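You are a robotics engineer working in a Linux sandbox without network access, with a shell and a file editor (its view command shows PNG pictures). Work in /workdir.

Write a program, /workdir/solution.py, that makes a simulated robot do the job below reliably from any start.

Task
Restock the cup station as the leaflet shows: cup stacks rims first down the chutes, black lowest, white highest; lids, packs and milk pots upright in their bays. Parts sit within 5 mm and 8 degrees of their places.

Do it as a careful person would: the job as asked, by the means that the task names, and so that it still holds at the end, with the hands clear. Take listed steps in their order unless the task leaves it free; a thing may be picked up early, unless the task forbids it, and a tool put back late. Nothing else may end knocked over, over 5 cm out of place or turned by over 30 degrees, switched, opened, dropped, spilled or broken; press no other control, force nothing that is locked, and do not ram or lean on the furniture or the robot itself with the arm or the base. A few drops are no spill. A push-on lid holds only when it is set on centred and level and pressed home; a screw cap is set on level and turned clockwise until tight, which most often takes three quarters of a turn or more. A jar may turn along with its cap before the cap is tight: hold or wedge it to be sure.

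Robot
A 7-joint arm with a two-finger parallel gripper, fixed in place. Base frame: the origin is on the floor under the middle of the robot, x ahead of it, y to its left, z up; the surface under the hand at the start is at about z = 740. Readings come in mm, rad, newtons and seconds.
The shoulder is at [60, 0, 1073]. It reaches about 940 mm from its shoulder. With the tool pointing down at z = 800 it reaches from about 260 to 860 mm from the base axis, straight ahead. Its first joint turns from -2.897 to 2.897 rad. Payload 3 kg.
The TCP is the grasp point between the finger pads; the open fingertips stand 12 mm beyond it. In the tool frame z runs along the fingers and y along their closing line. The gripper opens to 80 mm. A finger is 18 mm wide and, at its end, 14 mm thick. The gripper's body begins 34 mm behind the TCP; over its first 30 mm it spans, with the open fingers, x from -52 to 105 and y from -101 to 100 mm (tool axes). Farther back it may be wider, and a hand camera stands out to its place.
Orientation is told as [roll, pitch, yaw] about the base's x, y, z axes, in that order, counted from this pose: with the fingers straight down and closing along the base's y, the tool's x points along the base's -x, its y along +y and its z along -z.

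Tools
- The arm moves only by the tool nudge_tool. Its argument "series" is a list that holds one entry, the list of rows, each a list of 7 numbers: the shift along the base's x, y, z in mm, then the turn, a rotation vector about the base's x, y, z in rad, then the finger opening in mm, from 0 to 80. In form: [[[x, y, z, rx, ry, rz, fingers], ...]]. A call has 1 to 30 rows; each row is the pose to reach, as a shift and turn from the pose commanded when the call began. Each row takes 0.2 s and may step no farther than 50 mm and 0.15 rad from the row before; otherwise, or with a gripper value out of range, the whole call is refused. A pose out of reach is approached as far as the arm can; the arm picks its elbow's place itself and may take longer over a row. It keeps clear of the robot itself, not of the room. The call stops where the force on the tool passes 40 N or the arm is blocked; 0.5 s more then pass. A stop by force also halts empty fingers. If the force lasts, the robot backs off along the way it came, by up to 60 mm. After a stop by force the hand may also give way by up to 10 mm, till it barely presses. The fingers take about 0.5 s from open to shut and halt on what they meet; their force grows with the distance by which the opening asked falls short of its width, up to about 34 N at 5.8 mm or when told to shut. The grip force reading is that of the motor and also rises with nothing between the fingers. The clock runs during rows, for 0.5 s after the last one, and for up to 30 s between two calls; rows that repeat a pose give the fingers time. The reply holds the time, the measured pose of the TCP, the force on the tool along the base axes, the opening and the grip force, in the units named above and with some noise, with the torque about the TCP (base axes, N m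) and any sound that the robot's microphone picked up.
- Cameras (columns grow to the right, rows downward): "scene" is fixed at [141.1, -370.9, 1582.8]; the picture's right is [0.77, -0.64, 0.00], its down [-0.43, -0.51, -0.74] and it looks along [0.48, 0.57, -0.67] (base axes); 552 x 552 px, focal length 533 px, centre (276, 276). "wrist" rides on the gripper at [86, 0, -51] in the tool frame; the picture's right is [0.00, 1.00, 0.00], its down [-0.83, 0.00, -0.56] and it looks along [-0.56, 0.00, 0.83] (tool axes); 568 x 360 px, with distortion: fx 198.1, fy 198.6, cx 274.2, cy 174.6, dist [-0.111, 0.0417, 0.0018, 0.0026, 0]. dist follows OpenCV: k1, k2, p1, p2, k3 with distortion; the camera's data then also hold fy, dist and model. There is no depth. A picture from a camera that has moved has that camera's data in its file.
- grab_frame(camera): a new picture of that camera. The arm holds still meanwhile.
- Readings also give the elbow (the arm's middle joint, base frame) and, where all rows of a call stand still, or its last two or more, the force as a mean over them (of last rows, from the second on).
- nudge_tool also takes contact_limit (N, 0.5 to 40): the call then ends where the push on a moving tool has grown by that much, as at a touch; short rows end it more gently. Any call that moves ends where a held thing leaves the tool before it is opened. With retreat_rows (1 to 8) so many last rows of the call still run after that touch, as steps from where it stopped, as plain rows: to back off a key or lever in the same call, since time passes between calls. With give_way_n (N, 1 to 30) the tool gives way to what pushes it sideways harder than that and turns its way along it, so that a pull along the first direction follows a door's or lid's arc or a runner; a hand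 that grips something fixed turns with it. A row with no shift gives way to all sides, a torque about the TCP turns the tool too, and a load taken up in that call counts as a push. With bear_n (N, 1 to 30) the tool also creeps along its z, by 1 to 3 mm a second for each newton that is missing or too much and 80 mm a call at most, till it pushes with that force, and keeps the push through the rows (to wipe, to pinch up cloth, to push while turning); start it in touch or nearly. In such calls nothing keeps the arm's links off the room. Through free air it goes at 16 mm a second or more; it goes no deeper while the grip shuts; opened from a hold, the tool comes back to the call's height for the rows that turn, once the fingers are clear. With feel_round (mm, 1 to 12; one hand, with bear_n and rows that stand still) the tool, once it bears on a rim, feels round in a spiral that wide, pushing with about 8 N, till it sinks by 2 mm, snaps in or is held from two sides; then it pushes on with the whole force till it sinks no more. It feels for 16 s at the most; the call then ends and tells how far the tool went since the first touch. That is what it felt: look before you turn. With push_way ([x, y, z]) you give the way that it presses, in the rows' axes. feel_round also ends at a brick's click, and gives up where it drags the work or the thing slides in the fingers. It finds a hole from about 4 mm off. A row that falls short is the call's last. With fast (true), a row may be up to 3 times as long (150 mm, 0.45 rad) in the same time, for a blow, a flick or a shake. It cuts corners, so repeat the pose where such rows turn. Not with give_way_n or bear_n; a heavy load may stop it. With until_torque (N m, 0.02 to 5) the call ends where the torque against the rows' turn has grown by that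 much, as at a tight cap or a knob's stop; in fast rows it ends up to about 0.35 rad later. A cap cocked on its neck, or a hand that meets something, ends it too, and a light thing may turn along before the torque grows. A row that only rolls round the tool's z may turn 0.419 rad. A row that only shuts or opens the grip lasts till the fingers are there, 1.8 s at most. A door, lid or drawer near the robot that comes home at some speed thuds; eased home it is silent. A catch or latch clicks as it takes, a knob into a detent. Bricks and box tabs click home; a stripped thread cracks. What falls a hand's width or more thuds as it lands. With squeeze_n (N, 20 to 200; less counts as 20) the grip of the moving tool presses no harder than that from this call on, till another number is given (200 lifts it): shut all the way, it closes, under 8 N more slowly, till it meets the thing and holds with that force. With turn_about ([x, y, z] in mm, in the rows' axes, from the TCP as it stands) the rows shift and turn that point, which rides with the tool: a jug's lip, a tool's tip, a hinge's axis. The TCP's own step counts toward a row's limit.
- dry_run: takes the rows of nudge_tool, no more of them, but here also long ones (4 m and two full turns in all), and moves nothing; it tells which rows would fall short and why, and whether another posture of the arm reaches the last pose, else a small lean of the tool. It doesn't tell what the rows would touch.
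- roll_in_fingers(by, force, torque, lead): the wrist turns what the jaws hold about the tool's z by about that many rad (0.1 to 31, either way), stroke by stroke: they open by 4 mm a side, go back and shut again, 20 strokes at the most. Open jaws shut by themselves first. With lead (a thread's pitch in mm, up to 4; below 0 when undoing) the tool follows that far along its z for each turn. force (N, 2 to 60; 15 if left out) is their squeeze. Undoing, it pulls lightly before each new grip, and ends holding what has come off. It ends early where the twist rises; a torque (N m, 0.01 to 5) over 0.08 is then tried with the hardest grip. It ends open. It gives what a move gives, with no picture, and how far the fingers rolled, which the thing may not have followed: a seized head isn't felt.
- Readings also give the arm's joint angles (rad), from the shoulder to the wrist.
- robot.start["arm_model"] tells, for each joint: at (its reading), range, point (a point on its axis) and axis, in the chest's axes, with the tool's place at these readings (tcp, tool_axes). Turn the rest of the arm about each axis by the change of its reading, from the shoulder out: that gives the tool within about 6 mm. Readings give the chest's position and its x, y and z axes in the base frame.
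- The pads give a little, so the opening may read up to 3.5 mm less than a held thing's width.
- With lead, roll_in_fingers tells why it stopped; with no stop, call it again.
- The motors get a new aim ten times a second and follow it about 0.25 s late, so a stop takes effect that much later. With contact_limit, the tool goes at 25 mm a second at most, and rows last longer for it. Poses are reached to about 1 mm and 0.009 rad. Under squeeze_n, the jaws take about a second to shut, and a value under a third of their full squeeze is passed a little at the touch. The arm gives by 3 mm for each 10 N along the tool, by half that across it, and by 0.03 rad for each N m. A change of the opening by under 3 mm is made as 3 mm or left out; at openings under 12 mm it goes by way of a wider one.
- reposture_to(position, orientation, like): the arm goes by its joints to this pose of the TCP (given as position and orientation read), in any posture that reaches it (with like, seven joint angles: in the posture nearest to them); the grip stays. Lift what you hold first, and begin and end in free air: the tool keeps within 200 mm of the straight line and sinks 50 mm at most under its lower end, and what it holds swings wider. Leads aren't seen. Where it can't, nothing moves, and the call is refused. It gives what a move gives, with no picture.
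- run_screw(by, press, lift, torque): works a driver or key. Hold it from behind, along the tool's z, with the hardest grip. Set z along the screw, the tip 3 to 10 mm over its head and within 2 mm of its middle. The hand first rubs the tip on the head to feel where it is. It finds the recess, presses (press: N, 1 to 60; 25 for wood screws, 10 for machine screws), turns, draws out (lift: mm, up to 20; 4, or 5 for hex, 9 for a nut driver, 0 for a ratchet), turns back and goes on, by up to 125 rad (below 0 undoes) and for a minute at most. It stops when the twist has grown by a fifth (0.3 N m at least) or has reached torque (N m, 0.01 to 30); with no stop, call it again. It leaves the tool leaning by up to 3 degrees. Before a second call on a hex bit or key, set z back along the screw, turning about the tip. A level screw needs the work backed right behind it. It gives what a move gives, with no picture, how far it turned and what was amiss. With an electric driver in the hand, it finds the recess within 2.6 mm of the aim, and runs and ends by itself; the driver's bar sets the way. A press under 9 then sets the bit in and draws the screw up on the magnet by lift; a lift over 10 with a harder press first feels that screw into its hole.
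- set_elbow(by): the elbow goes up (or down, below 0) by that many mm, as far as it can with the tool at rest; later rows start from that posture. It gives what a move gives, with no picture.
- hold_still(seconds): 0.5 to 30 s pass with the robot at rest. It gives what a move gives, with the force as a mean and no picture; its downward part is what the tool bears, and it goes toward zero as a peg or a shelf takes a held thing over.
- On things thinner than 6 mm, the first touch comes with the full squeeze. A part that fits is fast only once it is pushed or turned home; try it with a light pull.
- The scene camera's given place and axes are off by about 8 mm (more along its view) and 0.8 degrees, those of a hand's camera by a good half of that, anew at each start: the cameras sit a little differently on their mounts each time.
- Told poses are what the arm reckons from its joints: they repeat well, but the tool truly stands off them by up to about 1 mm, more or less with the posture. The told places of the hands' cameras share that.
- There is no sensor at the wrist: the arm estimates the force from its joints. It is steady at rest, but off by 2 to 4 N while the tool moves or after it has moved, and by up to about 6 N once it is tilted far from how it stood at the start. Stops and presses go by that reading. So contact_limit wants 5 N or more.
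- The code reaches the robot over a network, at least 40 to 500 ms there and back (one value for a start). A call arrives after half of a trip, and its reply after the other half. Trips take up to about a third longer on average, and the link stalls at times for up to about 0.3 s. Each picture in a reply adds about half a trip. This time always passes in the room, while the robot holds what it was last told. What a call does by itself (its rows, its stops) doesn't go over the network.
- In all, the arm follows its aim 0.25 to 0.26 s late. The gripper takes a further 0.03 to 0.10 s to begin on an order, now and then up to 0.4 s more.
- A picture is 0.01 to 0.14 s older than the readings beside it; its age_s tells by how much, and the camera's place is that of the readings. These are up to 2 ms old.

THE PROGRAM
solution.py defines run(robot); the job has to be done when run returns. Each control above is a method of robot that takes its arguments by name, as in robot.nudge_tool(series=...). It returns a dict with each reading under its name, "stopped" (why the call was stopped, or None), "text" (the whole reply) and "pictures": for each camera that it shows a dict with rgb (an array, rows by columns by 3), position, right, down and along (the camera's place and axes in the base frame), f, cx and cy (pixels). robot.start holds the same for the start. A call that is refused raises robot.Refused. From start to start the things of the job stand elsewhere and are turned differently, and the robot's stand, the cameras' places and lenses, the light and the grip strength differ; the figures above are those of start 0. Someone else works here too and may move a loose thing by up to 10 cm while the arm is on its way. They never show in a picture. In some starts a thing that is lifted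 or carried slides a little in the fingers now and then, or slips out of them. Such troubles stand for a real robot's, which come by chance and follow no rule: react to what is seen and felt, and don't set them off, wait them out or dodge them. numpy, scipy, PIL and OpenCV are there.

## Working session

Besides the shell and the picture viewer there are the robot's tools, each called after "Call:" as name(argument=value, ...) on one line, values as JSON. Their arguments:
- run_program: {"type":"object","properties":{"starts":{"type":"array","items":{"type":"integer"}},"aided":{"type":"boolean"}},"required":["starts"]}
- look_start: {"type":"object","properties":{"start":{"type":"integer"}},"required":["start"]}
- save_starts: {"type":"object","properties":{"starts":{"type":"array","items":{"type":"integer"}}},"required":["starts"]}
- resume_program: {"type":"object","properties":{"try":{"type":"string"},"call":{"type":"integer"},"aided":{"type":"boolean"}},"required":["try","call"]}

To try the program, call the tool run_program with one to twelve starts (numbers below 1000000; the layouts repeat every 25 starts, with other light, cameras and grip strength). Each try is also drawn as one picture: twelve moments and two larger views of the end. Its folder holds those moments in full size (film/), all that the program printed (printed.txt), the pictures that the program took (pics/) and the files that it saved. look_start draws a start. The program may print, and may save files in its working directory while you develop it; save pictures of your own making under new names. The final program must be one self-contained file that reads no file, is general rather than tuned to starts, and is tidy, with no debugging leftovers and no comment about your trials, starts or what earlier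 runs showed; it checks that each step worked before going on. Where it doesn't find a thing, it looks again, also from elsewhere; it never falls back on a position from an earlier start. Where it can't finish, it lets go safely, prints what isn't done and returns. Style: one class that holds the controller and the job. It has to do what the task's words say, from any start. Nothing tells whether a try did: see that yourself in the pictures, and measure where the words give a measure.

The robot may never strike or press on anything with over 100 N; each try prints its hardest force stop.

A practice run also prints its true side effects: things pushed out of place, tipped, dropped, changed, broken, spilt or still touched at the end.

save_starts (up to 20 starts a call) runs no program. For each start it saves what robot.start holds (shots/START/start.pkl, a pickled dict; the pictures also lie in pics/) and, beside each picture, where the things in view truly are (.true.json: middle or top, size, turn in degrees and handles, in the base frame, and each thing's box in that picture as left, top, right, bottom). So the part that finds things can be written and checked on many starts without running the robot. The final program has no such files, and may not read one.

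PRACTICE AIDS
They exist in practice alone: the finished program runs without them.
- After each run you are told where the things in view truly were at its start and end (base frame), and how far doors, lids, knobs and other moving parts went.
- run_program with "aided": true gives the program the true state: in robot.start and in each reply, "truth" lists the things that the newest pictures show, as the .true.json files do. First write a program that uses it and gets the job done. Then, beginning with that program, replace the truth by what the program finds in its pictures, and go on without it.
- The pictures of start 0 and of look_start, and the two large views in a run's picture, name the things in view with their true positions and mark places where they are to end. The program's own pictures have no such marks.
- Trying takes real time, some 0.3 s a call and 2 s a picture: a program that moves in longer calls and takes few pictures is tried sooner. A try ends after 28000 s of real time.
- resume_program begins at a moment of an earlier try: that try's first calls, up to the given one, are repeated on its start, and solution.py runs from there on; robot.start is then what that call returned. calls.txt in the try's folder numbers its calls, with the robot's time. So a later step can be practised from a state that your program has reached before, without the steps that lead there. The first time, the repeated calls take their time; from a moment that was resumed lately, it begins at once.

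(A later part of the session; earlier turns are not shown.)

```bash
cd /workdir && cat src/g_parts.py src/g_rests.py
```

```text
    # ----- finding the parts -----

    def furniture(self):
        return moved(self.station, TOWERS + [PACK_BAYS, PLATE] + LID_BAYS) + self.shelf

    def tones(self, view):
        """Lightness and warmth of each pixel, against the table's colour in that picture."""
        if view.tones is None:
            spots = carry(self.station, lattice(range(-600, 601, 30), range(-220, 400, 30), [0]))
            spots = spots[self.in_sight(view, spots, self.furniture() + moved(self.station, [FOOT]))]
            if len(spots) > 15:
                white = np.median(sample(view.smooth, self.project(view, spots)), 0)
            else:
                white = np.percentile(view.smooth, 85, axis=(0, 1))
            colour = view.smooth / np.maximum(white, 30).astype(np.float32)
            light = colour.mean(2)
            view.tones = np.dstack([light, (colour[..., 0] - colour[..., 2]) / (light + 0.03)])
        return view.tones

    @staticmethod
    def painted(tones, paint):
        return ((tones > paint[::2]) & (tones < paint[1::2])).all(-1)

    def outline(self, part):
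        """The edge model of a part among the other things."""
        others = self.furniture() + self.part_solids(part)

        def model(view, frame):
            eye = carry(inv(frame), [self.eye(view)[:3, 3]])[0]
            step = max(1.5, norm(eye - Z * part.kind.height / 2) / 70)
            lines = [(silhouette(body.corners, eye, 0, step), body) for body in part.sort.outlined]
            lines += [(edge(mark, contrast * (part is self.held), step), None) for mark, contrast in part.kind.marks
                      if (eye[2] > mark[0, 2] + 5 if mark[0, 2] else eye[2] < -5)]
            edges = np.vstack([
                line[~hidden(eye, line[:, :3], [body for body in part.kind.bodies if body is not own])]
                for line, own in lines])
            return edges[self.in_sight(view, carry(frame, edges[:, :3]), others)]

        return model

    def colour_share(self, part, frame, patch, paint, views):
        """The share of a patch of a part at some pose that shows a paint; None if it is not in sight."""
        others = self.furniture() + self.part_solids(part)
        points, normals, hits = carry(frame, patch[:, :3]), patch[:, 3:] @ frame[:3, :3].T, []
        for view in views:
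            slant = (unit(self.eye(view)[:3, 3] - points) * normals).sum(1)
            seen = points[((slant > 0.25) | (slant == 0)) & self.in_sight(view, points, others)]
            hits += list(self.painted(self.pick_pixels(self.tones(view), self.project(view, seen)), paint))
        return np.mean(hits) if len(hits) > 4 else None

    def colour_match(self, part, views):
        """How well a part shows the paints of its sort; it is in doubt while its first patch is hidden."""
        first, *others = (self.colour_share(part, part.pose, *patch, views) for patch in part.sort.patches)
        return min(share for share in (0.4 if first is None else first, *others) if share is not None)

    def best_views(self, part, views, count=4):
        """The pictures that show most of a part from nearest."""
        model = self.outline(part)
        middle = carry(part.pose, [Z * part.kind.height / 2])
        near = [view for view in views if self.in_sight(view, middle, [])[0]]
        sizes = [len(model(view, part.pose)) for view in near]
        return [near[k] for k in np.argsort(sizes)[::-1][:count] if sizes[k] > 12]

    def likeness(self, part, views, quality):
        """How well a part's edges and colours fit the pictures, given the quality of its last fit.

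        It takes more to believe a single picture, or that a lid stack is upside down.
        """
        edges = 0.55 * self.seek(views, self.outline(part), part.pose, part.pose[None])[0] + 0.6 * quality
        credit = min(1, 0.7 * len(views)) * (0.78 if part.kind is LID and part.pose[2, 2] < -0.9 else 1)
        return edges * credit * min(1, 0.2 + self.colour_match(part, views)) * self.room_for(part)

    def refine(self, part, views):
        """Shifts and turns a part on the table till it fits the pictures; tells how well."""
        start = part.pose

        def place(numbers):
            frame = pose(turn=Z * numbers[2]) @ start
            frame[:3, 3] = start[:3, 3] + (*numbers[:2], 0)
            return frame

        slack = (5, 5, 1e-6 if part.kind.disc and abs(start[2, 2]) > 0.95 else 0.15)
        numbers, quality = self.fit(views, self.outline(part), place, slack, (3, 2, 1.5))
        part.pose = place(numbers)
        return quality

    def peaks(self, views, z, solids, measure, least):
        """The places on the table over which a measure peaks, taken where pictures fall on a level plane."""
        grid = self.floor_grid(self.station, np.arange(-640, 640, 2.0), np.arange(-330, 420, 2.0), z)
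        coarse, total, weights = grid[2::5, 2::5], 0, 0.4
        for view in views:
            eye = self.eye(view)[:3, 3]
            flat, valid = self.flatten(view, np.dstack([view.smooth, self.filled(view)]), grid)
            free = ~hidden(eye, coarse.reshape(-1, 3), solids).reshape(coarse.shape[:2])
            steep = free * unit(eye - coarse)[..., 2].clip(0) ** 3
            weight = cv2.erode(cv2.resize(steep, valid.shape[::-1]) * valid, np.ones((9, 9)))
            down, across = np.gradient(flat[..., :3], axis=(0, 1))
            slopes = (across + 1j * down) * (weight > 0)[..., None]
            power = (np.abs(slopes) ** 2).sum(2) + (view.grain / 1.5) ** 2
            total = total + weight * measure((slopes ** 2).sum(2) / power, flat[..., 3])
            weights = weights + weight
        score = blur(total / weights, 0.8)
        found = (score == cv2.dilate(score, np.ones((21, 21)))) & (score > least)
        spots = (grid[found] - z * Z)[np.argsort(-score[found])]
        return spots[clearance(spots[:, None] + 3 * Z, moved(self.station, [FOOT]) + self.part_solids(), 10) > 8]

    def filled(self, view):
        """Where a picture shows the colour of a pack's filling."""
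        return np.any([self.painted(self.tones(view), paint) for paint in (WOOD, GOLD, NAVY)], 0)

    def hints(self, kind, views):
        """Places where a part of some kind may stand, by its round top or its filling's colour."""
        radius, z = kind.disc or (0, 75)
        offsets = np.arange(-16, 17) * 2.0
        spokes = offsets + 1j * offsets[:, None]
        kernel = np.exp(-((np.abs(spokes) - radius) / 1.8) ** 2)
        kernel = kernel / kernel.sum() * np.exp(2j * np.angle(spokes))

        def measure(edges, filled):
            if kind.disc:
                return cv2.filter2D(edges.real, -1, kernel.real) + cv2.filter2D(edges.imag, -1, kernel.imag)
            return blur(filled, 5) - 0.5 * blur(filled, 16)

        return self.peaks(views, z, self.furniture(), measure, 0.13)

    def odd_spots(self, views):
        """Places where edges run in all directions although no known thing is there."""
        def measure(edges, _):
            return blur(np.abs(edges), 11) - np.hypot(blur(edges.real, 11), blur(edges.imag, 11))

        return self.peaks(views, 20, self.furniture() + self.part_solids(), measure, 0.03)

    def room_for(self, part):
        """Whether an account of a part leaves room for the things that are known."""
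        points = carry(part.pose, np.vstack([part.kind.points, part.kind.height / 2 * Z]))[None]
        return clearance(points, moved(self.station, CORE) + self.shelf + self.part_solids(part), 1)[0] > -4.5

    def classify(self, part, sorts, views):
        """Gives a part the sort whose colours it shows best; tells how well."""
        matches = []
        for part.sort in sorts:
            matches.append(self.colour_match(part, views))
        part.sort = sorts[np.argmax(matches)]
        return max(matches)

    @staticmethod
    def account(sort, frame):
        return Record(kind=sort.kind, sort=sort, pose=frame, slot=None, hemmed=None, distinct=0.3, score=0)

    def examine(self, sorts, rest, spot, span, views):
        """The best account of a part of one of some like sorts that rests in some way near a spot."""
        part = self.account(sorts[0], pose(spot) @ rest)
        near = self.best_views(part, views)
        if not near or span < 20 and self.classify(part, sorts, near) < 0.15:
            return part
        model, steps = self.outline(part), range(-span, span + 1, 3)
        shifts = pose(lattice(steps, steps, [0]))
        yaws = range(0, 360 if abs(rest[2, 2]) < 0.95 else 1 if part.kind.disc else 180, 10)
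        trials = [self.seek(near, model, frame, shifts @ frame) for frame in pose(spot) @ spin(Z, yaws) @ rest]
        accounts = []
        for _, frame in sorted(trials, key=lambda trial: -trial[0])[:1 + len(trials) // 8]:
            accounts.append(account := copy(part))
            account.pose = frame
            near = self.best_views(account, views) if span > 20 else near
            self.classify(account, sorts, near)
            account.score = self.likeness(account, near, self.refine(account, near))
        best = max(accounts, key=lambda account: account.score)
        if span > 20 and best.score > 0.15:
            tipped = self.tipped(best, self.best_views(best, views))
            if tipped.score > best.score + 0.08 and -4 < self.altitude(tipped) < 10:
                return tipped
        return best

    def tipped(self, part, views):
        """An account of a part as it fits the pictures when it need not rest level."""
        middle, tipped = pose(Z * part.kind.height / 2), copy(part)

        def place(numbers):
            return part.pose @ middle @ pose(numbers[:3], numbers[3:]) @ inv(middle)

        slack = (5, 5, 5, 0.2, 0.2, 1e-6 if part.kind.disc else 0.2)
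        numbers, quality = self.fit(views, self.outline(part), place, slack, (4, 3, 2, 1.5, 1.5))
        tipped.pose = place(numbers)
        tipped.score = self.likeness(tipped, views, quality)
        return tipped

    @staticmethod
    def altitude(part):
        return carry(part.pose, part.kind.points)[:, 2].min() - TABLE

    def missing(self, sort):
        return sort.count - sum(part.sort is sort for part in self.parts)

    def forget(self, part):
        """Notes that a part has to be looked for."""
        self.parts = [other for other in self.parts if other is not part]
        self.lost.append(part)
        self.scans = 0
        if part.slot:
            part.slot.part = None

    def presence(self, part, view):
        """How well a picture shows a part where it is believed to be; 1 if it cannot tell."""
        model = self.outline(part)
        if norm(self.eye(view)[:3, 3] - part.pose[:3, 3]) > 450 or len(model(view, part.pose)) < 35:
            return 1
        return self.seek([view], model, part.pose, NEARBY @ part.pose)[0]

    def seated(self, part, view):
        """Whether a picture shows a part in its place, by its edges and the colour of its top."""
        score, frame = self.seek([view], self.outline(part), part.pose, part.pose @ NEARBY)
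        top = max(part.sort.patches, key=lambda patch: patch[0][0, 2])
        return score > part.sort.seated and (self.colour_share(part, frame, *top, [view]) or 0) > 0.4

    def absent(self, view, place):
        """Forgets the loose parts near a pose that a picture does not show, and returns them."""
        gone = [part for part in self.loose() if norm((part.pose - place)[:2, 3]) < NEAR
                and self.presence(part, view) < part.distinct]
        for part in gone:
            part.distinct -= 0.12
            self.forget(part)
        return gone

    def review(self, view):
        """Checks that the loose parts near the hand are still where they were."""
        if gone := self.absent(view, view.tool):
            raise Setback(f"the {gone[0].sort.name} is not seen where it was")

    def wanted(self):
        """The sorts of which parts are missing, in one list for each kind."""
        groups = [[sort for sort in sorts if self.missing(sort)] for sorts in (CUPS, PACKS, LIDS, [MILK])]
        return list(filter(None, groups))

    def adopt(self, accounts, least=None):
        """Takes the accounts that are sure, or over some score, for true: the best first, and none that clash."""
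        for part in sorted(accounts, key=lambda part: -part.score):
            new = self.missing(part.sort) and all(part is not known for known in self.parts)
            if new and part.score > (least or part.kind.sure) and self.room_for(part):
                self.parts.append(part)

    def find_parts(self, views):
        """Adds the missing parts that the pictures show: the plainly upright ones, then the others.

        A lid stack looks much the same however it rests, so all ways are weighed. A faint
        account is believed only once the whole table has been scanned for a better one.
        """
        accounts = [self.examine(sorts, np.eye(4), spot, 0 if sorts[0].kind.disc else 15, views)
                    for sorts in self.wanted()
                    for spot in self.hints(sorts[0].kind, views)[:6 + sum(map(self.missing, sorts))]]
        accounts += [self.examine([part.sort], rest, part.pose[:3, 3], 21, views)
                     for part in accounts if part.kind is LID and part.score > LIKENESS for rest in LID.rests[1:]]
        self.adopt(accounts)
        for spot in self.odd_spots(views)[:3 + sum(map(self.missing, SORTS))] if self.wanted() else []:
            accounts += [self.examine(sorts, rest, spot, max(21, int(0.4 * sorts[0].kind.height)), views)
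                         for sorts in self.wanted() for rest in sorts[0].kind.rests]
            self.adopt(accounts)
        self.adopt(accounts, LIKENESS + 0.05 * (len(SCAN_TURNS) - self.scans))

    # ----- finding parts that fell on the station -----

    def compare(self):
        """Pictures of the station like the first ones, with maps of what has changed for no known reason."""
        views, window = [], np.ones((5, 5), np.uint8)
        for empty in self.empty_views:
            for view in self.look_from(empty.joints[None], 12):
                old = empty.smooth * np.median(view.smooth / (empty.smooth + 1), axis=(0, 1))
                gap = np.maximum(view.smooth - cv2.dilate(old, window), cv2.erode(old, window) - view.smooth)
                change = np.minimum(norm(gap.clip(0), axis=2) / (0.25 * old.mean(2) + 10), 1)
                telling = cv2.erode(self.beside(view, self.part_solids()) * empty.free, window, borderValue=0)
                view.change = np.where(telling, change, 0.4).astype(np.float32)
                views.append(view)
        return views

    def changed_spots(self, views):
        """The points over the station that have changed in most pictures."""
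        spots = carry(self.station, lattice(range(-140, 141, 5), range(-115, 111, 5), range(20, 151, 5)))
        votes = np.mean([self.pick_pixels(blur(view.change, 7), self.project(view, spots)) for view in views], 0)
        votes[clearance(spots[:, None], moved(self.station, TOWERS) + self.part_solids(), 10) < 8] = 0
        for _ in range(3):
            yield (spot := spots[votes.argmax()])
            votes[norm(spots - spot, axis=1) < 40] = 0

    def jitter(self, kind, frames, size, count):
        """For each of some poses of a part, itself and others that are shifted and turned at random."""
        steps = self.random.normal(0, size, (*frames.shape[:-2], count, 6))
        steps[..., 0, :] = 0
        turns = steps[..., 3:] * (1, 1, not kind.disc) * 2.5 / kind.height
        middle = pose(Z * kind.height / 2)
        return frames[..., None, :, :] @ middle @ pose(steps[..., :3], turns) @ inv(middle)

    def cover(self, sort, frames, views):
        """For poses of a part, how well it would account for the changes and the colours in the pictures."""
        points, middle = sort.kind.points, Z * sort.kind.height / 2
        body = middle + 0.85 * (points[::len(points) // 40] - middle)
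        total = 0
        for view in views:
            total += self.pick_pixels(view.change, self.project(view, carry(frames, body))).mean(-1)
            for patch, paint in sort.patches:
                shown = view.change * self.painted(self.tones(view), paint)
                total += 0.3 * self.pick_pixels(shown, self.project(view, carry(frames, patch[::3, :3]))).mean(-1)
        return total

    def hunt(self, sort, spot, views):
        """The best account of a part that rests in any way round a point."""
        kind, turns = sort.kind, Rotation.random(60, self.random).as_rotvec()
        frames = pose(spot, turns) @ pose(-Z * kind.height / 2)
        for size in (8, 8, 5, 5, 3, 3):
            trials = self.jitter(kind, frames, size, 40)
            covers = self.cover(sort, trials, views)
            frames = trials[np.arange(len(frames)), covers.argmax(1)]
        accounts = [self.account(sort, frame) for frame in frames[np.argsort(-covers.max(1))]]
        near = self.best_views(accounts[0], views)
        for size, count in ((3, 40), (2.5, 20), (1.5, 8)):
            for part in accounts[:count]:
                part.score, part.pose = self.seek(
                    near, self.outline(part), part.pose, self.jitter(kind, part.pose, size, 300))
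            accounts = sorted(accounts[:count], key=lambda part: -part.score)
        return max((self.tipped(part, near) for part in accounts), key=lambda part: part.score)

    def find_on_station(self, sorts):
        """Adds missing parts that rest on the station, in their places or not."""
        views = self.compare()
        for spot, sort in product(self.changed_spots(views) if len(views) > 2 else [], sorts):
            if self.missing(sort):
                self.adopt([self.hunt(sort, spot, views)], LIKENESS)
        for part, slot in product(self.loose(), self.slots):
            if part.sort is slot.sort and not slot.part and self.in_place(part, slot):
                self.occupy(slot, part)
        return views

    def in_place(self, part, slot):
        """Whether an account of a part agrees with a place."""
        offset, middle = inv(self.station @ slot.seat) @ part.pose, Z * part.kind.height / 2
        return norm(carry(offset, [middle]) - middle) < 5.5 and offset[2, 2] > np.cos(10 * DEG)
```

```bash
cd /workdir && cat src/h_plan.py
```

```text
    # ----- planning -----

    @staticmethod
    def grasp(level, lean, skew=0, roll=0):
        """The tool's pose in a part's frame; with a lean over 0 the camera is on top."""
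        return (pose(np.multiply.outer(level, Z)) @ spin(Z, skew) @ spin(Y, lean) @ spin(X, roll)
                @ DOWN @ inv(PADS))

    def holds(self, kind):
        """The ways to hold a kind of part for putting it in its place, each with its cost."""
        handling = HANDLING[kind.name]
        return [(abs(lean) / 15 + 4 * (lean > 35) + (level - handling.levels[0]) / 3, inv(self.grasp(level, lean)))
                for level, lean in product(handling.levels, handling.leans)]

    @staticmethod
    def worth(room):
        """What some room round the hand is worth: the first few mm count most."""
        return room + 2 * np.minimum(room - 6, 0)

    def approach(self, part, frames, holds, costs, opening, back, like=None):
        """The best of some ways to bring the hand to a part's pose and away again, or None.

        The hand comes down from a safe height and covers the last stretch against the
        vector back. Room counts for a way; its cost, strained joints and a posture unlike
        the one given count against it. Ways that ended in a bump are avoided, and after
        setbacks chance has a say, so that a way that failed is not taken again and again.
        """
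        solids, hand = self.obstacles(part), self.hand_points(opening)
        frames, holds = np.broadcast_arrays(frames, holds)
        tools = frames @ inv(holds)
        bumps = sum((apart(tools, bump) < 14 for bump in self.bumps), np.zeros(len(tools)))
        costs = costs + 2 * bumps + np.clip(self.setbacks - 1, 0, 5) * self.random.random(len(tools))
        room = np.where(bumps < 5, np.inf, 0)
        for points in (hand[::8], hand):
            rows = np.flatnonzero(room > LEAST_ROOM)
            room[rows] = clearance(carry(tools[rows], points), solids, AMPLE_ROOM)
        rows = np.flatnonzero(room > LEAST_ROOM)
        best = None
        for elbow in (0, 1, -1):
            prices = costs[rows] + 8 * abs(elbow)
            if not len(rows) or best and best.merit > (self.worth(room[rows]) - prices).max() - 1:
                break
            joints, reached = self.postures(tools[rows], elbow)
            strain = self.strain(joints)
            usable = reached & (strain < 1) & (self.arm_room(joints, solids) > LEAST_ROOM)
            prices += np.abs(joints - (joints if like is None else like)) @ (0, 0, 1.5, 0, 1.5, 0, 0.5)
            hopes = self.worth(room[rows]) - prices - 5 * strain
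            for k in [k for k in np.argsort(-hopes) if usable[k]][:20]:
                if best and best.merit > hopes[k] - 1:
                    break
                plan = Record(part=part, frame=frames[rows[k]], hold=holds[rows[k]], opening=opening, back=back)
                if self.lead_away(plan, joints[k], solids):
                    plan.merit -= prices[k]
                    best = plan if not best or plan.merit > best.merit else best
        return best

    def lead_away(self, plan, joints, solids):
        """Completes a plan with the best climb to the safe height; tells whether there is one.

        A load is only taken as far along it as it needs to come free.
        """
        tool, kind = plan.frame @ inv(plan.hold), plan.part.kind
        hand = carry(tool, self.hand_points(plan.opening))
        load = carry(plan.frame, kind.points)
        shares, drifts = np.linspace(0, 1, 7), np.array([0, -0.3, 0.5, -0.7, 1, -1.2])
        near = (clearance(hand + np.outer(shares, plan.back)[:, None], solids, AMPLE_ROOM) + shares).min()
        if near < LEAST_ROOM:
            return False
        sunk = load - SAG * kind.height * plan.frame[:3, 2]
        lowest = min(hand[:, 2].min(), sunk[:, 2].min())
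        rises = max(15, TABLE + self.layer() + 18 - lowest - plan.back[2]) + np.arange(0, 100, 15)
        free = clearance(sunk + plan.back + np.outer(rises, Z)[:, None], solids, 15 if kind is PACK else 2)
        rise = rises[free.argmax()]
        climbs = rise * (Z + np.outer(drifts, unit((tool[:3, 3] - self.shoulder) * (1, 1, 0))))
        ways = plan.back + climbs[:, None] * shares[:, None] ** 1.5
        stops = pose(ways[:, ::2]) @ tool
        angles, reached = self.inverse(stops.reshape(-1, 4, 4), joints, 18)
        rooms = np.where(reached, self.arm_room(angles, solids), -1).reshape(-1, 4).min(1)
        strains = np.maximum(self.strain(angles).reshape(-1, 4).max(1), self.strain(joints))
        plan.merit = -np.inf
        for k in np.flatnonzero((rooms > LEAST_ROOM) & (strains < 1)):
            room, cost = min(near, rooms[k]), 5 * strains[k] + abs(drifts[k])
            if self.worth(room) - cost > plan.merit:
                room = min(room, clearance(hand + ways[k, 1:, None], solids, AMPLE_ROOM).min(),
                           clearance(load + ways[k, 1:, None], solids, AMPLE_ROOM).min() + 4)
                if room > LEAST_ROOM and self.worth(room) - cost > plan.merit:
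                    plan.merit, plan.room = self.worth(room) - cost, room
                    plan.high, plan.joints = stops[k, -1], angles[4 * k + 3]
                    low = clearance(np.vstack([hand, sunk]) + ways[k, ::2, None], solids, 10).argmax()
                    plan.low, plan.low_joints = stops[k, low], angles[4 * k + low]
                    plan.swept = np.vstack([hand, load]) + np.vstack([0 * Z, ways[k]])[:, None]
        return plan.merit > -np.inf

    def plan_pick(self, part, hold, like=None):
        """How to take a part from the table so that it is held in some way."""
        turns = spin(Z, HANDLING[part.kind.name].turns)
        return self.approach(part, part.pose @ turns, hold, np.zeros(len(turns)),
                             part.kind.width + PICK_GAP, 50 * Z, like)

    def plan_release(self, part, slot, hold):
        """How to put a part that is held in some way into its place."""
        handling = HANDLING[part.kind.name]
        seat, turns = self.station @ slot.seat, spin(Z, handling.turns)
        frames = np.concatenate([seat @ release @ turns for _, release in handling.releases])
        costs = np.repeat([cost for cost, _ in handling.releases], len(turns)).astype(float)
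        camera = (frames @ inv(hold))[:, :3, 0]
        if part.kind is CUP:
            costs += 2 * (1 + camera @ seat[:3, 1])
        elif part.kind is PACK:
            costs += 1 + camera @ seat[:3, 0] * np.sign(slot.seat[0, 3])
        return self.approach(part, frames, hold, costs, part.kind.width + RELEASE_GAP,
                             seat[:3, 2] * (handling.depth + 12), np.zeros(7))

    def plan_transfer(self, slot, parts):
        """Of some parts, the one that best goes to a place, with the ways to do it; or None."""
        best = None
        for cost, hold in self.holds(slot.sort.kind):
            if best and best.merit > 3 * AMPLE_ROOM - cost - 5:
                continue
            release = self.plan_release(parts[0], slot, hold)
            for part in parts:
                if release and (not best or AMPLE_ROOM + 2 * release.merit - cost > best.merit + 1):
                    pick = self.plan_pick(part, hold, release.joints)
                    merit = pick and pick.merit + 2 * release.merit - cost
                    if pick and (not best or merit > best.merit):
                        best = Record(slot=slot, pick=pick, release=release, merit=merit)
        return best

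    def plan_rescue(self, part, leans=STANDING_LEANS, roll=0, gap=PICK_GAP):
        """Any way to take a part off the table, be it askew, that lets it be set down better; or None."""
        kind, standing = part.kind, leans is STANDING_LEANS
        levels = HANDLING[kind.name].rescue_levels[not standing]
        grips = np.array(list(product(levels, leans, range(0, 360, 10), {roll, -roll})), float)
        palms = carry(self.grasp(*grips.T), PALM_POINTS[::4])
        grips = grips[(clearance(palms, kind.solids, 5) > 3) & ((palms[..., 2].min(1) > 8) | (not standing))]
        heights, slants, skews, _ = grips.T
        costs, widths = np.abs(slants) / 40 + np.abs(heights - levels[0]) / 10, np.full(len(grips), kind.width)
        turns, grips[:, 2] = spin(Z, skews * (kind is not PACK)), skews * (kind is PACK)
        if kind is PACK:
            costs += np.abs((grips[:, 2] + 45) % 90 - 45) / (8 if part.pose[2, 2] > 0.9 else 1)
            widths = np.where(np.abs(grips[:, 2] % 180 - 90) < 25, 25, widths) + 6 * (heights < 65)
        plans = [self.approach(part, part.pose @ turns[rows], inv(self.grasp(*grips[rows].T)), costs[rows],
                               width + gap, 50 * Z) for width in set(widths) for rows in [widths == width]]
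        return max(filter(None, plans), key=lambda plan: plan.merit, default=None)

    def plan_drag(self, part):
        """How to draw a part that rests flat into the open with the shut fingers on its top, or None."""
        if part.kind is not (LID if abs(part.pose[2, 2]) > 0.9 else PACK) or self.altitude(part) > 5:
            return None
        body = carry(part.pose, part.kind.points)
        top = np.r_[carry(part.pose, [0.3 * part.kind.height * Z])[0, :2], body[:, 2].max()]
        leans, yaws, _ = lattice((0, 15, -15, 30, -30), range(0, 360, 10), [0]).T
        tools = pose(top + 4 * Z) @ self.grasp(0 * leans, leans, yaws)
        plan = self.approach(part, part.pose, inv(tools) @ part.pose, np.abs(leans) / 10, 0, 50 * Z)
        if not plan:
            return None
        solids, shares, tool = self.obstacles(part)[1:], np.linspace(0, 1, 9)[:, None], plan.frame @ inv(plan.hold)
        hand = carry(tool, self.hand_points(0))
        least = min(LEAST_ROOM, clearance(body[None], solids, 10)[0] - 1)
        ways = np.vstack([ring(length, 0, 24) for length in (50, 90, 130)])
        joints, reached = self.inverse(pose(1.3 * ways) @ tool, plan.joints, 18)
        ways = [way for way in ways[reached & (self.strain(joints) < 1) & (self.arm_room(joints, solids) > 8)]
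                if carry(inv(self.station), [top + way])[0, 1] > -160
                and clearance(body + (shares * way)[:, None], solids, 10).min() > least
                and clearance(hand + (shares * way)[:, None], solids, 10).min() > LEAST_ROOM]
        plan.way = max(ways, default=None, key=lambda way: clearance((body + way)[None], solids, 80)[0]
                       - norm(way) / 10 - self.awkward(top + way))
        return plan if ways else None

    def awkward(self, points):
        """How far points lie from where the arm works best, in cm."""
        return np.abs(norm(points - self.shoulder, axis=-1) - 600) / 10

    def plan_set_down(self, part):
        """How to stand the held part on a free patch of the table, or lay it there, or leave it as it is."""
        spots = carry(self.station, lattice(range(-500, 501, 20), range(-168, 121, 18), [0]))
        taken = moved(self.station, STATION) + moved(self.home, STATION) + self.shelf
        taken += self.part_solids(part) + part.shunned
        if part.kind is not POT:
            taken += moved(self.station, [block((-230, 230), (-400, 0), (0, 100))])
        free = clearance(spots[:, None] + np.outer((5, 20, 80), Z), taken, 110) - part.kind.width / 2
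        costs = self.awkward(spots) / 6 + norm(spots - part.pose[:3, 3], axis=1) / 150 - free / 8
        best = [k for k in np.argsort(costs) if free[k] > 12][:150]
        best = best[::len(best) // 60 + 1]
        others = spin(Y, (110, -110)) if part.kind.disc else spin(X, (90, -90))
        for rest in (*spin(Y, (0, 90, -90)), *others, part.pose):
            rest = pose(-carry(rest, [Z * part.kind.height / 2])[0]) @ rest
            turns = spin(Z, range(0, 360, 20)) @ pose(-Z * carry(rest, part.kind.points)[:, 2].min()) @ rest
            frames = (pose(spots[best])[:, None] @ turns).reshape(-1, 4, 4)
            overhead = clearance(carry(frames, [100 * Z]) + 60 * Z, taken, 80)
            if plan := self.approach(part, frames, part.hold, np.repeat(costs[best], len(turns)) - overhead / 20,
                                     part.gap + PICK_GAP, 50 * Z, self.joints()):
                return plan
        return None

    def loose(self, sort=None):
        """The known parts that lie about on the table, all or those of one sort."""
        return [part for part in self.parts
                if not part.slot and part is not self.held and (sort is None or part.sort is sort)]

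    def imagine(self, loose, filled, station):
        """A copy of the controller to plan in, with other loose parts, filled places and station's pose."""
        twin = copy(self)
        twin.station = station
        twin.parts = loose + [Record(kind=slot.sort.kind, pose=station @ slot.seat) for slot in filled]
        return twin

    def cleared(self, part):
        """A copy of the controller to plan in, in which only one part lies about."""
        return self.imagine([part], [slot for slot in self.slots if slot.part], self.station)

    def in_the_way(self, swept, part=None):
        """The loose parts, but for one, that some moving points come near to, nearest first."""
        others = [other for other in self.loose() if other is not part]
        gaps = [clearance(swept, moved(other.pose, other.kind.solids), 20).min() for other in others]
        return [others[k] for k in np.argsort(gaps) if gaps[k] < 8]

    def plan_clearing(self, parts, depth=2, **manner):
        """How to take away one of some parts, or else one that is in the way of that; or None."""
        plan = next(filter(None, (self.plan_rescue(part, **manner) for part in parts)), None)
        for part in parts if depth else []:
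            if not plan and (way := self.cleared(part).plan_rescue(part, **manner)):
                plan = self.plan_clearing(self.in_the_way(way.swept, part), depth - 1, **manner)
        return plan

    def hindrances(self, slot):
        """The parts that have to be moved so that a place can be filled: those for it, or others."""
        parts, holds = self.loose(slot.sort), [hold for _, hold in self.holds(slot.sort.kind)]
        if any(self.plan_release(parts[0], slot, hold) for hold in holds):
            return parts
        twin = self.cleared(parts[0])
        way = next(filter(None, (twin.plan_release(parts[0], slot, hold) for hold in holds)), None)
        return self.in_the_way(way.swept) if way else []

    def access(self, part, station):
        """The room for taking a part when it is the only one about and the chutes are full."""
        if carry(inv(self.home), [part.pose[:3, 3]])[0, 1] < 40:
            return AMPLE_ROOM
        chutes = [slot for slot in self.slots if slot.sort.kind is CUP]
        plan = self.imagine([part], chutes, station).plan_rescue(part)
        return plan.room if plan else 0

    def hemmed_in(self):
        """The loose parts that stand too close behind the station."""
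        for part in self.loose():
            if part.hemmed is None:
                part.hemmed = self.access(part, self.home) < 5
        return [part for part in self.loose() if part.hemmed]

    def plan_slide(self, part):
        """A pose of the station that frees a part, with the parts in the way of sliding it there."""
        away = -np.sign(carry(inv(self.home), [part.pose[:3, 3]])[0, 0])
        options = []
        for x, y in product((60, 100, 130), (0, -40)):
            goal = self.home @ pose((away * x, y, 0))
            swept = carry(self.home @ pose(np.linspace((0, 0, 0), (away * x, y, 0), 10)), STATION_POINTS)
            blockers = self.in_the_way(swept, part)
            if clearance(swept, self.shelf, 10).min() > 4 and (room := self.access(part, goal)):
                options.append((self.worth(room) - norm((x, y)) / 40 - 3 * len(blockers), goal, blockers))
        return max(options, key=lambda option: option[0], default=(0, None, []))[1:]
```

```bash
cd /workdir && cat src/i_hand.py src/j_job.py src/z_run.py
```

```text
    # ----- handling the parts -----

    def sight_grip(self, view):
        """Measures where on the pads the part was caught."""
        part, model = self.held, self.outline(self.held)
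        start = view.tool @ part.hold
        offsets = np.outer(np.arange(-3, 3.1, 0.5), np.cross(view.tool[:3, 1], start[:3, 2]))
        found = self.seek([view], model, start, pose(offsets) @ start)[1]
        shift, quality = self.fit([view], model, lambda shift: pose(shift) @ found, (1, 1, 0.02), (3, 2, 1.5))
        part.pose = pose(shift) @ found if quality > 0.3 else start
        part.hold = part.grip = part.caught = inv(view.tool) @ part.pose
        return quality

    def sight_load(self, view):
        """Measures how far the held part has moved between the pads.

        A slide across them and a swing round them look much alike. The part is
        taken to have swung if it was jolted, and else to have slid.
        """
        part, model, pads = self.held, self.outline(self.held), view.tool @ PADS
        kept = view.tool @ part.grip
        if len(model(view, kept)) < 20:
            return 0
        across, axis = unit(np.cross(pads[:3, 1], kept[:3, 2])), kept[:3, 2]

        def fitted(start, slack, reaches):
            def place(numbers):
                swing = pads @ pose(Y * numbers[0], Y * numbers[1]) @ inv(pads)
                return swing @ pose(numbers[2] * axis + numbers[3] * across) @ start

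            numbers, quality = self.fit([view], model, place, slack, reaches)
            return quality, place(numbers)

        quality, part.pose = fitted(kept, (0.3, 0.012, 0.25, 0.05), (2, 1.5))
        slides = np.arange(-6, 0.3 * part.kind.height, 1.5)
        if part.kind.taper:
            slides = (part.gap - self.reading["grip_width"]) / part.kind.taper + np.arange(-7.5, 5, 1.5)
        sunk = pose([side * across - slide * axis for slide, side in product(slides, np.arange(-9, 9.1, 0.75))
                     if abs(side) < (0.1 if part.jolted else 0.8 + abs(slide))]) @ kept
        least, slack = quality + 0.12, (0.3, 0.02, 1, 0.1) if part.jolted else (0.3, 0.012, 1, 0.7)
        for swings in np.arange(-24, 25).reshape(7, 7) if part.jolted else [[0]]:
            trials = ((pads @ spin(Y, swings) @ inv(pads))[:, None] @ sunk).reshape(-1, 4, 4)
            score, frame = fitted(self.seek([view], model, kept, trials)[1], slack, (3, 2, 1.5))
            if (score := score - abs(np.mean(swings)) / 125) > max(least, quality):
                quality, part.pose = score, frame
                part.grip, part.gap = inv(view.tool) @ frame, self.reading["grip_width"]
        part.hold, part.jolted = inv(view.tool) @ part.pose, False
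        return quality

    def press(self, goal, force=7):
        """Moves the tool to a pose unless it meets something; returns how far short it stays."""
        self.glide(goal, touch=force)
        return norm(difference(self.tool(), goal)[0])

    def withdraw(self):
        """Backs out to the safe height by the way that the hand came, letting go of all but a load."""
        if self.opening == 0 and not self.held:
            self.grip(min(80, self.reading["grip_width"] + PICK_GAP))
        while self.way_out:
            self.glide(self.way_out[0])
            del self.way_out[0]
            if self.reading["stopped"]:
                raise Setback("the hand was stopped on its way up")

    def set_out(self, plan, joints):
        """Travels to where a plan begins; a plan that the arm cannot get to is avoided from then on."""
        try:
            self.travel(joints)
        except NoWay:
            self.bumps += 3 * [plan.frame @ inv(plan.hold)]
            raise

    def reach(self, plan):
        """Brings the hand close over a loose part; returns the tool's pose for touching it."""
        part, views = plan.part, []
        grasp = inv(part.pose) @ plan.frame @ inv(plan.hold)
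        self.grip(plan.opening)
        self.set_out(plan, plan.joints)
        for _ in range(2):
            views.append(self.look())
            self.review(views[-1])
            self.refine(part, views)
            self.way_out = [plan.high]
            self.settle(pose(plan.back) @ part.pose @ grasp)
        self.way_out = [self.tool(), plan.high]
        return part.pose @ grasp

    def take(self, plan):
        """Picks a part off the table; the pads turn it square to them."""
        part, axis = plan.part, plan.hold[:3, 2]
        if self.press(tool := self.reach(plan)) > 3:
            self.bumps += 3 * [tool]
            self.forget(part)
            raise Setback(f"the fingers met something on the way to the {part.sort.name}")
        part.gap = self.grip(0)
        if not part.kind.gaps[0] < part.gap < part.kind.gaps[1]:
            self.forget(part)
            raise Setback(f"the {part.sort.name} is not in the fingers")
        part.hold = PADS @ pose(turn=np.cross(axis, unit(axis * (1, 0, 1)))) @ inv(PADS) @ plan.hold
        part.tries, part.shunned, part.jolted, self.held = 0, [], part.pose[2, 2] < 0.9, part
        self.sight_grip(self.look())
        self.way_out[-1] = plan.low
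        self.withdraw()
        self.sight_load(self.look())

    def drag(self, plan):
        """Draws a low part over the table with the shut fingers on its top."""
        goal = self.reach(plan)
        self.forget(plan.part)
        if not 1 < self.press(pose(-8 * Z) @ goal) < 18:
            raise Setback(f"the fingers did not come down on the {plan.part.sort.name}")
        self.send(np.outer(np.r_[0, 0, 0, np.linspace(0, 1, 20)], (*plan.way, 0, 0, 0)),
                  bear_n=6, push_way=[0, 0, -1])
        self.way_out = [pose(plan.back) @ self.tool(), pose(plan.way) @ self.way_out[0], *self.way_out]

    def lower(self, plan, target, slack):
        """Brings the held part down as planned and lets go; target(view) tells the pose it is to get."""
        part, back = self.held, pose(plan.back)

        def aim():
            view = self.look()
            self.sight_load(view)
            if apart(part.hold, plan.hold) > 9:
                raise Setback(f"the {part.sort.name} has slid in the fingers")
            return target(view) @ inv(part.hold)

        def descend(goal, slack):
            if self.press(goal, min(7 + part.tries, 12)) > slack:
                part.tries += 1
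                self.bumps.append(tool)
                part.shunned += moved(plan.frame, part.kind.solids)
                raise Setback(f"the {part.sort.name} met something on its way down")

        self.set_out(plan, plan.low_joints)
        tool = aim()
        self.way_out = [plan.low]
        descend(back @ tool, 6)
        tool = aim()
        self.settle(back @ tool)
        self.way_out = [back @ tool, plan.low]
        descend(tool, slack)
        part.pose, self.held, self.way_out[-1] = self.tool() @ part.hold, None, plan.high
        self.grip(plan.opening)

    def occupy(self, slot, part):
        part.slot, slot.part, part.pose = slot, part, self.station @ slot.seat
        self.parts = [other for other in self.parts if other is not part] + [part]

    def confirm(self, part):
        """Whether a part is seen in its place, from where the hand is or else from the front."""
        return self.seated(part, self.look()) or any(
            self.seated(part, view) for shot in STATION_SHOTS[:5] for view in self.look_at(*shot))

    def put(self, slot, plan):
        """Puts the held part in its place; each new try aims a little differently."""
        part = self.held
        inward, back = HANDLING[part.kind.name].probes[part.tries]
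        probe = pose((-inward if slot.seat[0, 3] > 0 else inward, back, 0))
        goal = slot.seat @ probe @ inv(self.station @ slot.seat) @ plan.frame
        self.lower(plan, lambda view: self.sight_station(view) @ goal, 6)
        self.occupy(slot, part)
        self.withdraw()
        if not self.confirm(part):
            self.forget(part)
            raise Setback(f"the {part.sort.name} is not seen in its place")

    def set_down(self):
        """Sets the held part on a free patch of the table, feeling for the table."""
        part, plan = self.held, self.plan_set_down(self.held)
        if not plan:
            raise Setback(f"there is no room to set the {part.sort.name} down")

        def target(view):
            self.review(view)
            return pose(-1.5 * Z) @ plan.frame

        self.lower(plan, target, 6 + SAG * part.kind.height)
        self.forget(part)

    def slide_station(self, goal):
        """Slides the station to a pose, holding it by the wall between two of its empty bays."""
        high = pose(150 * Z) @ DIVIDER
        joints, reached = self.postures((self.station @ high)[None])
        if not reached[0]:
            raise Setback("the station is out of reach")
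        self.grip(16)
        self.travel(joints[0])
        self.way_out = [self.tool()]
        self.glide(self.station @ pose(40 * Z) @ DIVIDER)
        start = self.sight_station(self.look())
        self.settle(start @ pose(25 * Z) @ DIVIDER)
        if self.press(start @ DIVIDER) > 3 or self.grip(0) > 6:
            raise Setback("the fingers did not get hold of the station")
        for _ in range(3):
            short = self.press(goal @ DIVIDER, 38)
            if not 1.5 < short < 15:
                break
        self.shift_station(self.tool() @ inv(DIVIDER))
        self.way_out, self.unsure = [self.station @ high], True
        if short > 15:
            raise Setback("the station does not slide all the way")

    # ----- the job -----

    def scan_table(self, turn=0):
        """Pictures of the whole table, from the robot's side or turned from that by some degrees."""
        views = []
        for spot in TABLE_SPOTS:
            x, y, _ = (carry(self.station, [spot])[0] - self.shoulder) @ self.station[:3, :3]
            views += self.look_at(spot, 350, np.arctan2(y, x) / DEG - 90 + turn, 10)
        return views

    def survey(self):
        """Finds the station, the shelf and the parts."""
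        pictures, mount = self.robot.start["pictures"], self.mount
        views = [self.view(pictures["wrist"])]
        for least in (0.45, 0.4, 0.35):
            self.guess_station(views + [self.view(pictures["scene"], on_hand=False)])
            self.shelf = moved(self.station, [SHELF_ZONE])
            close = [view for shot in STATION_SHOTS for view in self.look_at(*shot)]
            wide = self.scan_table()
            if len(close) > 2:
                self.station = self.seek_station(close[0], 40, 7.5)[1]
                if self.calibrate(close + wide[2:6]) > least:
                    self.home, self.empty_views = self.station, close
                    self.find_shelf(close[5:6] + wide[:1] + wide[4:5] + wide[-2:])
                    return self.find_parts(close + wide)
            self.mount, views = mount, close[:1] + wide[1:7]
            pictures = self.robot.grab_frame(camera="scene")["pictures"]
        raise Setback("the station is not found")

    def search(self, slot):
        """Looks for the parts that were lost from sight, round the places where they were."""
        views, places = [], []
        for part in list(self.lost):
            if all(norm((part.pose - place)[:2, 3]) > 100 for place in places):
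                places.append(part.pose)
                x, y, _ = carry(inv(self.station), [part.pose[:3, 3]])[0]
                for side, tilt in ((0, -12), (70, -5), (-70, 20)):
                    for view in self.look_at((x, y, 30), 330, side, tilt):
                        views.append(view)
                        self.absent(view, part.pose)
        lost, self.lost, self.close_ups = self.lost, [], views
        self.find_parts(views)
        for part, before in product(self.loose(), lost):
            if part.sort is before.sort and norm((part.pose - before.pose)[:3, 3]) < 3:
                part.distinct = min(part.distinct, before.distinct)
        for part in lost:
            place = part.slot or slot
            if self.missing(part.sort) and part.sort is place.sort and not place.part:
                self.occupy(place, part)
                if not self.confirm(part):
                    self.parts.pop()
                    place.part = None
        if sorts := [sort for sort in SORTS if self.missing(sort) and any(part.sort is sort for part in lost)]:
            self.close_ups += self.find_on_station(sorts)

    def clear_station(self):
        """Takes up a part that lies about on the station; tells whether it did."""
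        fallen = [part for part in self.loose() if self.altitude(part) > 5]
        for roll, leans in product((0, 12, 22, 35), (STANDING_LEANS, LAYING_LEANS, MOVING_LEANS)):
            if plan := self.plan_clearing(fallen, 0, leans=leans, roll=roll, gap=9):
                self.take(plan)
                return True
        return False

    def make_room(self, slot):
        """Frees a part that stands too close behind the station; tells whether it did anything.

        While the bays for the packs are empty, the station may be slid aside and back for that.
        """
        hemmed, movable = self.hemmed_in(), slot is self.steps[2][0]
        plan = self.plan_clearing(hemmed)
        if plan and plan.room < 4 and slot.sort.kind is CUP:
            plan = None
        if hemmed and movable and not plan:
            goal, blockers = self.plan_slide(hemmed[0])
            if goal is not None and not blockers and apart(goal, self.station) > 15:
                self.slide_station(goal)
                return True
            plan = self.plan_clearing(blockers)
            hemmed[0].hemmed = bool(plan)
            if not plan:
                return True
        if plan:
            self.take(plan)
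        elif movable and apart(self.home, self.station) > 15:
            self.slide_station(self.home)
        else:
            return False
        return True

    def fetch(self, slot):
        """Takes up a part for a place, or moves one that has to be moved first."""
        if not self.loose(slot.sort):
            self.setbacks = PATIENCE
            raise Setback(f"a {slot.sort.name} is not to be found")
        self.errand = self.plan_transfer(slot, self.loose(slot.sort))
        if self.errand:
            return self.take(self.errand.pick)
        parts = self.hindrances(slot)
        fallen = [part for part in parts if part.pose[2, 2] < 0.9]
        for roll in (0, 12, 22):
            if plan := (self.plan_clearing(parts, roll=roll)
                        or self.plan_clearing(fallen, leans=LAYING_LEANS, roll=roll)):
                return self.take(plan)
            if plan := next(filter(None, map(self.plan_drag, parts)), None):
                return self.drag(plan)
        self.setbacks += PATIENCE // 3
        for part in parts:
            self.forget(part)
        raise Setback(f"there is no way to bring a {slot.sort.name} to its place")

    def deliver(self, slot):
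        """Puts the held part in a place if it belongs there and can be got in; else sets it down.

        All but a cup stack have to be held as planned, and must not have slid.
        """
        part, plan = self.held, None
        firm = part.kind is CUP or self.errand and apart(part.grip, part.caught) < 12
        if part.sort is slot.sort and part.tries < len(HANDLING[part.kind.name].probes) and firm:
            if self.errand and self.setbacks < 2 and apart(self.errand.release.hold, part.hold) < 6:
                plan = self.errand.release
            else:
                plan = self.plan_release(part, slot, part.hold)
        if plan:
            self.put(slot, plan)
        else:
            self.set_down()

    def advance(self, slot):
        """Does the next thing toward filling a place."""
        self.withdraw()
        if self.unsure:
            self.locate_station()
        elif self.lost:
            self.search(slot)
        elif self.held:
            self.deliver(slot)
        elif self.wanted() and self.scans < len(SCAN_TURNS):
            self.scans += 1
            self.find_parts(self.close_ups + self.scan_table(SCAN_TURNS[self.scans - 1]))
        else:
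            self.errand = None
            if not self.clear_station() and not self.make_room(slot):
                self.fetch(slot)

    def fill(self, slot):
        """Fills a place, unless setbacks pile up."""
        self.setbacks, self.checks, self.bumps = 0, 0, []
        for _ in range(4 * PATIENCE):
            if slot.part or self.setbacks > PATIENCE:
                break
            try:
                self.advance(slot)
            except Setback as setback:
                self.setbacks += 1
                self.report(setback)

    def free_hand(self):
        """Sets down what is still held, and takes the open hand clear of everything."""
        for _ in range(3):
            try:
                self.withdraw()
                if self.held:
                    self.set_down()
                    self.withdraw()
                return self.grip(80)
            except Setback as setback:
                self.report(setback)

    def inspect(self):
        """The places in which pictures from the front do not show their parts."""
        self.free_hand()
        views = [view for shot in STATION_SHOTS[2::-1] for view in self.look_at(*shot)]
        return [slot for slot in self.slots
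                if not (slot.part and any(self.seated(slot.part, view) for view in views))]

    @staticmethod
    def report(text):
        print(text)

    def restock(self):
        """Does the job, goes once more over what an inspection finds amiss, and tells what is left."""
        amiss = self.slots
        try:
            self.survey()
            for _ in range(2):
                for slot in amiss:
                    self.fill(slot)
                amiss = self.inspect()
                for slot in amiss:
                    if slot.part:
                        self.forget(slot.part)
                if not amiss:
                    return self.report("the station is restocked")
        except (Setback, self.robot.Refused) as setback:
            self.report(setback)
            self.free_hand()
        self.report("not done: " + ", ".join(slot.sort.name for slot in amiss))


def run(robot):
    Restocker(robot).restock()
```

```bash
cd /workdir && tail -30 runs/023_start119/calls.txt; ls runs/023_start119/pics | tail -12; ls -la runs/023_start119 runs/023_start119/film; ls -la --time-style=full-iso runs/023_start119/pics | tail -3; ls -la --time-style=full-iso runs/023_start1*/notes.txt; cat off.py
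```

```text
178 352.2 s nudge_tool
179 353.7 s nudge_tool
180 354.1 s grab_frame
181 356.3 s nudge_tool
182 359.1 s reposture_to
183 361.9 s reposture_to
184 362.2 s grab_frame
185 364.7 s nudge_tool
186 366.0 s nudge_tool
187 367.3 s nudge_tool
188 368.6 s nudge_tool
189 368.9 s grab_frame
190 370.7 s nudge_tool
191 372.0 s nudge_tool
192 373.2 s nudge_tool
193 374.5 s nudge_tool
194 377.8 s nudge_tool
195 379.7 s nudge_tool
196 380.1 s grab_frame
197 382.1 s nudge_tool
198 383.4 s nudge_tool
199 383.8 s grab_frame
200 390.0 s reposture_to
201 391.7 s nudge_tool
202 395.1 s reposture_to
203 395.5 s grab_frame
204 398.9 s reposture_to
205 399.2 s grab_frame
206 403.6 s reposture_to
207 403.9 s grab_frame
220_wrist.json
220_wrist.png
227_wrist.json
227_wrist.png
231_wrist.json
231_wrist.png
235_wrist.json
235_wrist.png
237_wrist.json
237_wrist.png
240_wrist.json
240_wrist.png
runs/023_start119:
total 1244
drwxr-xr-x  4 agent agent    4096 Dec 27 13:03 .
drwxr-xr-x 97 agent agent    4096 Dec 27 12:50 ..
-rw-r--r--  1 agent agent    4727 Jan  1  1970 calls.txt
drwxr-xr-x  2 agent agent    4096 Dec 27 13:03 film
-rw-r--r--  1 agent agent 1134391 Jan  1  1970 film.png
drwxr-xr-x  2 agent agent    4096 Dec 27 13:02 pics
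-rw-r--r--  1 agent agent       0 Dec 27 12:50 printed.txt
-rw-r--r--  1 agent agent  111027 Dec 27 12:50 solution.py

runs/023_start119/film:
total 2096
drwxr-xr-x 2 agent agent   4096 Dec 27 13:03 .
drwxr-xr-x 4 agent agent   4096 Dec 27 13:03 ..
-rw-r--r-- 1 agent agent 192574 Jan  1  1970 00_0s.png
-rw-r--r-- 1 agent agent 178410 Jan  1  1970 01_36s.png
-rw-r--r-- 1 agent agent 176754 Jan  1  1970 02_55s.png
-rw-r--r-- 1 agent agent 177920 Jan  1  1970 03_71s.png
-rw-r--r-- 1 agent agent 181956 Jan  1  1970 04_119s.png
-rw-r--r-- 1 agent agent 169800 Jan  1  1970 05_144s.png
-rw-r--r-- 1 agent agent 166125 Jan  1  1970 06_184s.png
-rw-r--r-- 1 agent agent 171427 Jan  1  1970 07_219s.png
-rw-r--r-- 1 agent agent 168726 Jan  1  1970 08_259s.png
-rw-r--r-- 1 agent agent 170453 Jan  1  1970 09_307s.png
-rw-r--r-- 1 agent agent 167361 Jan  1  1970 10_362s.png
-rw-r--r-- 1 agent agent 189380 Jan  1  1970 11_404s.png
-rw-r--r-- 1 agent agent 325884 1970-01-01 00:00:00.000000000 +0000 237_wrist.png
-rw-r--r-- 1 agent agent    275 1970-01-01 00:00:00.000000000 +0000 240_wrist.json
-rw-r--r-- 1 agent agent 325225 1970-01-01 00:00:00.000000000 +0000 240_wrist.png
-rw-r--r-- 1 agent agent  3104 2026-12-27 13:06:40.299160235 +0000 runs/023_start112/notes.txt
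-rw-r--r-- 1 agent agent  6219 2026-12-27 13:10:10.662465548 +0000 runs/023_start113/notes.txt
-rw-r--r-- 1 agent agent  7875 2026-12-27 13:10:39.124224696 +0000 runs/023_start114/notes.txt
-rw-r--r-- 1 agent agent 15397 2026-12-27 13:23:17.365055793 +0000 runs/023_start115/notes.txt
-rw-r--r-- 1 agent agent 14894 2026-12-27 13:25:33.845637920 +0000 runs/023_start116/notes.txt
-rw-r--r-- 1 agent agent  8904 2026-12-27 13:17:00.935846449 +0000 runs/023_start117/notes.txt
-rw-r--r-- 1 agent agent 12394 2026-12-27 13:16:47.374964329 +0000 runs/023_start118/notes.txt
-rw-r--r-- 1 agent agent  6222 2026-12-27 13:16:27.966885127 +0000 runs/023_start120/notes.txt
-rw-r--r-- 1 agent agent 20493 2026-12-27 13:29:17.357726718 +0000 runs/023_start121/notes.txt
-rw-r--r-- 1 agent agent 13596 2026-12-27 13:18:01.389042466 +0000 runs/023_start122/notes.txt
-rw-r--r-- 1 agent agent 15023 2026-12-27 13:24:53.265406105 +0000 runs/023_start123/notes.txt
import pickle, json, glob, time, sys
from core import *
from PIL import Image
class Fake:
    def __init__(s,start): s.start=start
def job(i,cls=Restocker): return cls(Fake(pickle.load(open(f'shots/{i}/start.pkl','rb'))))
def truth(i): return json.load(open(f'shots/{i}/pics/000_scene.true.json'))['things']
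def stpose(things):
    st=[x for x in things if 'station' in x['name']][0]
    return pose((*st['centre'][:2],740))@spin(Z,st['yaw'])
def err(A,B):
    D=inv(A)@B; return np.r_[D[:3,3],Rotation.from_matrix(D[:3,:3]).as_rotvec()/DEG]
def grid(ims,cols,out='v/a.png',scale=1):
    ims=[np.clip(i,0,255).astype(np.uint8) for i in ims]
    if scale!=1: ims=[cv2.resize(i,None,fx=scale,fy=scale,interpolation=cv2.INTER_AREA if scale<1 else cv2.INTER_CUBIC) for i in ims]
    h=max(i.shape[0] for i in ims);w=max(i.shape[1] for i in ims);rows=(len(ims)+cols-1)//cols
    W=np.zeros((rows*h,cols*w,3),np.uint8)
    for k,i in enumerate(ims): W[h*(k//cols):h*(k//cols)+i.shape[0],w*(k%cols):w*(k%cols)+i.shape[1]]=i if i.ndim==3 else i[...,None]
    Image.fromarray(W).save(out)
np.set_printoptions(precision=2,suppress=True,linewidth=200)
def dataset(path,cls=Restocker):
    d=pickle.load(open(path+'/log.pkl','rb')); j=cls(Fake(dict(d['start'],**d['log'][0]['reading'],pictures=dict(wrist=d['log'][0]['picture'])))); vs=[]
    for e in d['log']:
        j.reading=e['reading']; v=j.view(e['picture']); v.tag=e['tag']; v.truth=e.get('truth'); v.entry=e; vs.append(v)
    return j,vs,d
def up(im): return np.ascontiguousarray(im[::-1,::-1])
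def true_parts(things):
    out=[]
    for t in things:
        n=t['name']
        if 'station' in n or 'leaf' in n: continue
        kind=CUP if 'cup' in n else LID if 'lid' in n else POT if 'pot' in n else PACK
        out.append(Record(kind=kind,sort=n.split()[0],pose=pose((*t['centre'][:2],740))@spin(Z,t['yaw'])))
    return out
class Run:
    """a logged run: Run(path).at(k) -> (job in the state of picture k, view)"""
    def __init__(s,path,cls=Restocker):
        s.path='runs/'+path; s.d=pickle.load(open(s.path+'/log.pkl','rb')); s.log=s.d['log']; s.cls=cls
        s.files=sorted(glob.glob(s.path+'/pics/*_wrist.png'),key=lambda f:int(f.split('/')[-1].split('_')[0]))[-len(s.log):]
    def rigid(s):
        if not hasattr(s,'_r'):
            R=[]
            for e in s.log:
                rd=e['reading']; T=pose(rd['position'],Rotation.from_euler('xyz',rd['orientation']).as_rotvec())@DOWN; R.append((inv(T)@Restocker.told(e['picture']))[:3,:3])
            s._r=pose((86.2,0,-50.47),Rotation.from_matrix(np.array(R)).mean().as_rotvec())
        return s._r
    def rgb(s,k): return np.array(Image.open(s.files[k]).convert('RGB'))
    def job(s,k):
        j=s.cls(Fake(dict(s.d['start'],pictures=dict(wrist=s.log[0]['picture'])))); e=s.log[k]; st=e['state']; j.reading=e['reading']; j.mount,j.station,j.shelf=st['mount'],st['station'],st['shelf']
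        if np.abs(st['mount'][:3,3]).max()<30: j.mount=s.rigid()@st['mount']
        for n,p,sl,h in st['parts']:
            so=[x for x in SORTS if x.name==n][0]; q=Record(kind=so.kind,sort=so,pose=p,slot=j.slots[sl[0]] if sl else None,score=1,hold=h,grip=h,hemmed=None,distinct=.3,tries=0,shunned=[],jolted=False,gap=e['reading']['grip_width']); j.parts.append(q)
            if sl: j.slots[sl[0]].part=q
            if h is not None: j.held=q
        return j
    def view(s,j,k):
        r=j.reading; j.reading=s.log[k]['reading']; v=j.view(dict(s.log[k]['picture'],rgb=s.rgb(k))); j.reading=r; v.truth=s.log[k]['truth']; v.n=k; return v
    def at(s,k):
        j=s.job(k); return j,s.view(j,k)
def draw(j,v,parts=(),station=False,scale=2):
    im=cv2.resize(np.clip(v.rgb,0,255).astype(np.uint8),None,fx=scale,fy=scale,interpolation=cv2.INTER_CUBIC)
    sets=[(carry(p.pose,j.outline(p)(v,p.pose)[:,:3]),(255,0,0)) for p in parts]
    if station: sets.append((carry(j.station,j.station_edges(v,j.station)[:,:3]),(0,255,0)))
    for pts,c in sets:
        for x,y in ((j.project(v,pts)+.5)*scale-.5).round().astype(int):
            if 0<=x<im.shape[1] and 0<=y<im.shape[0]: im[y,x]=c
    return im
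```

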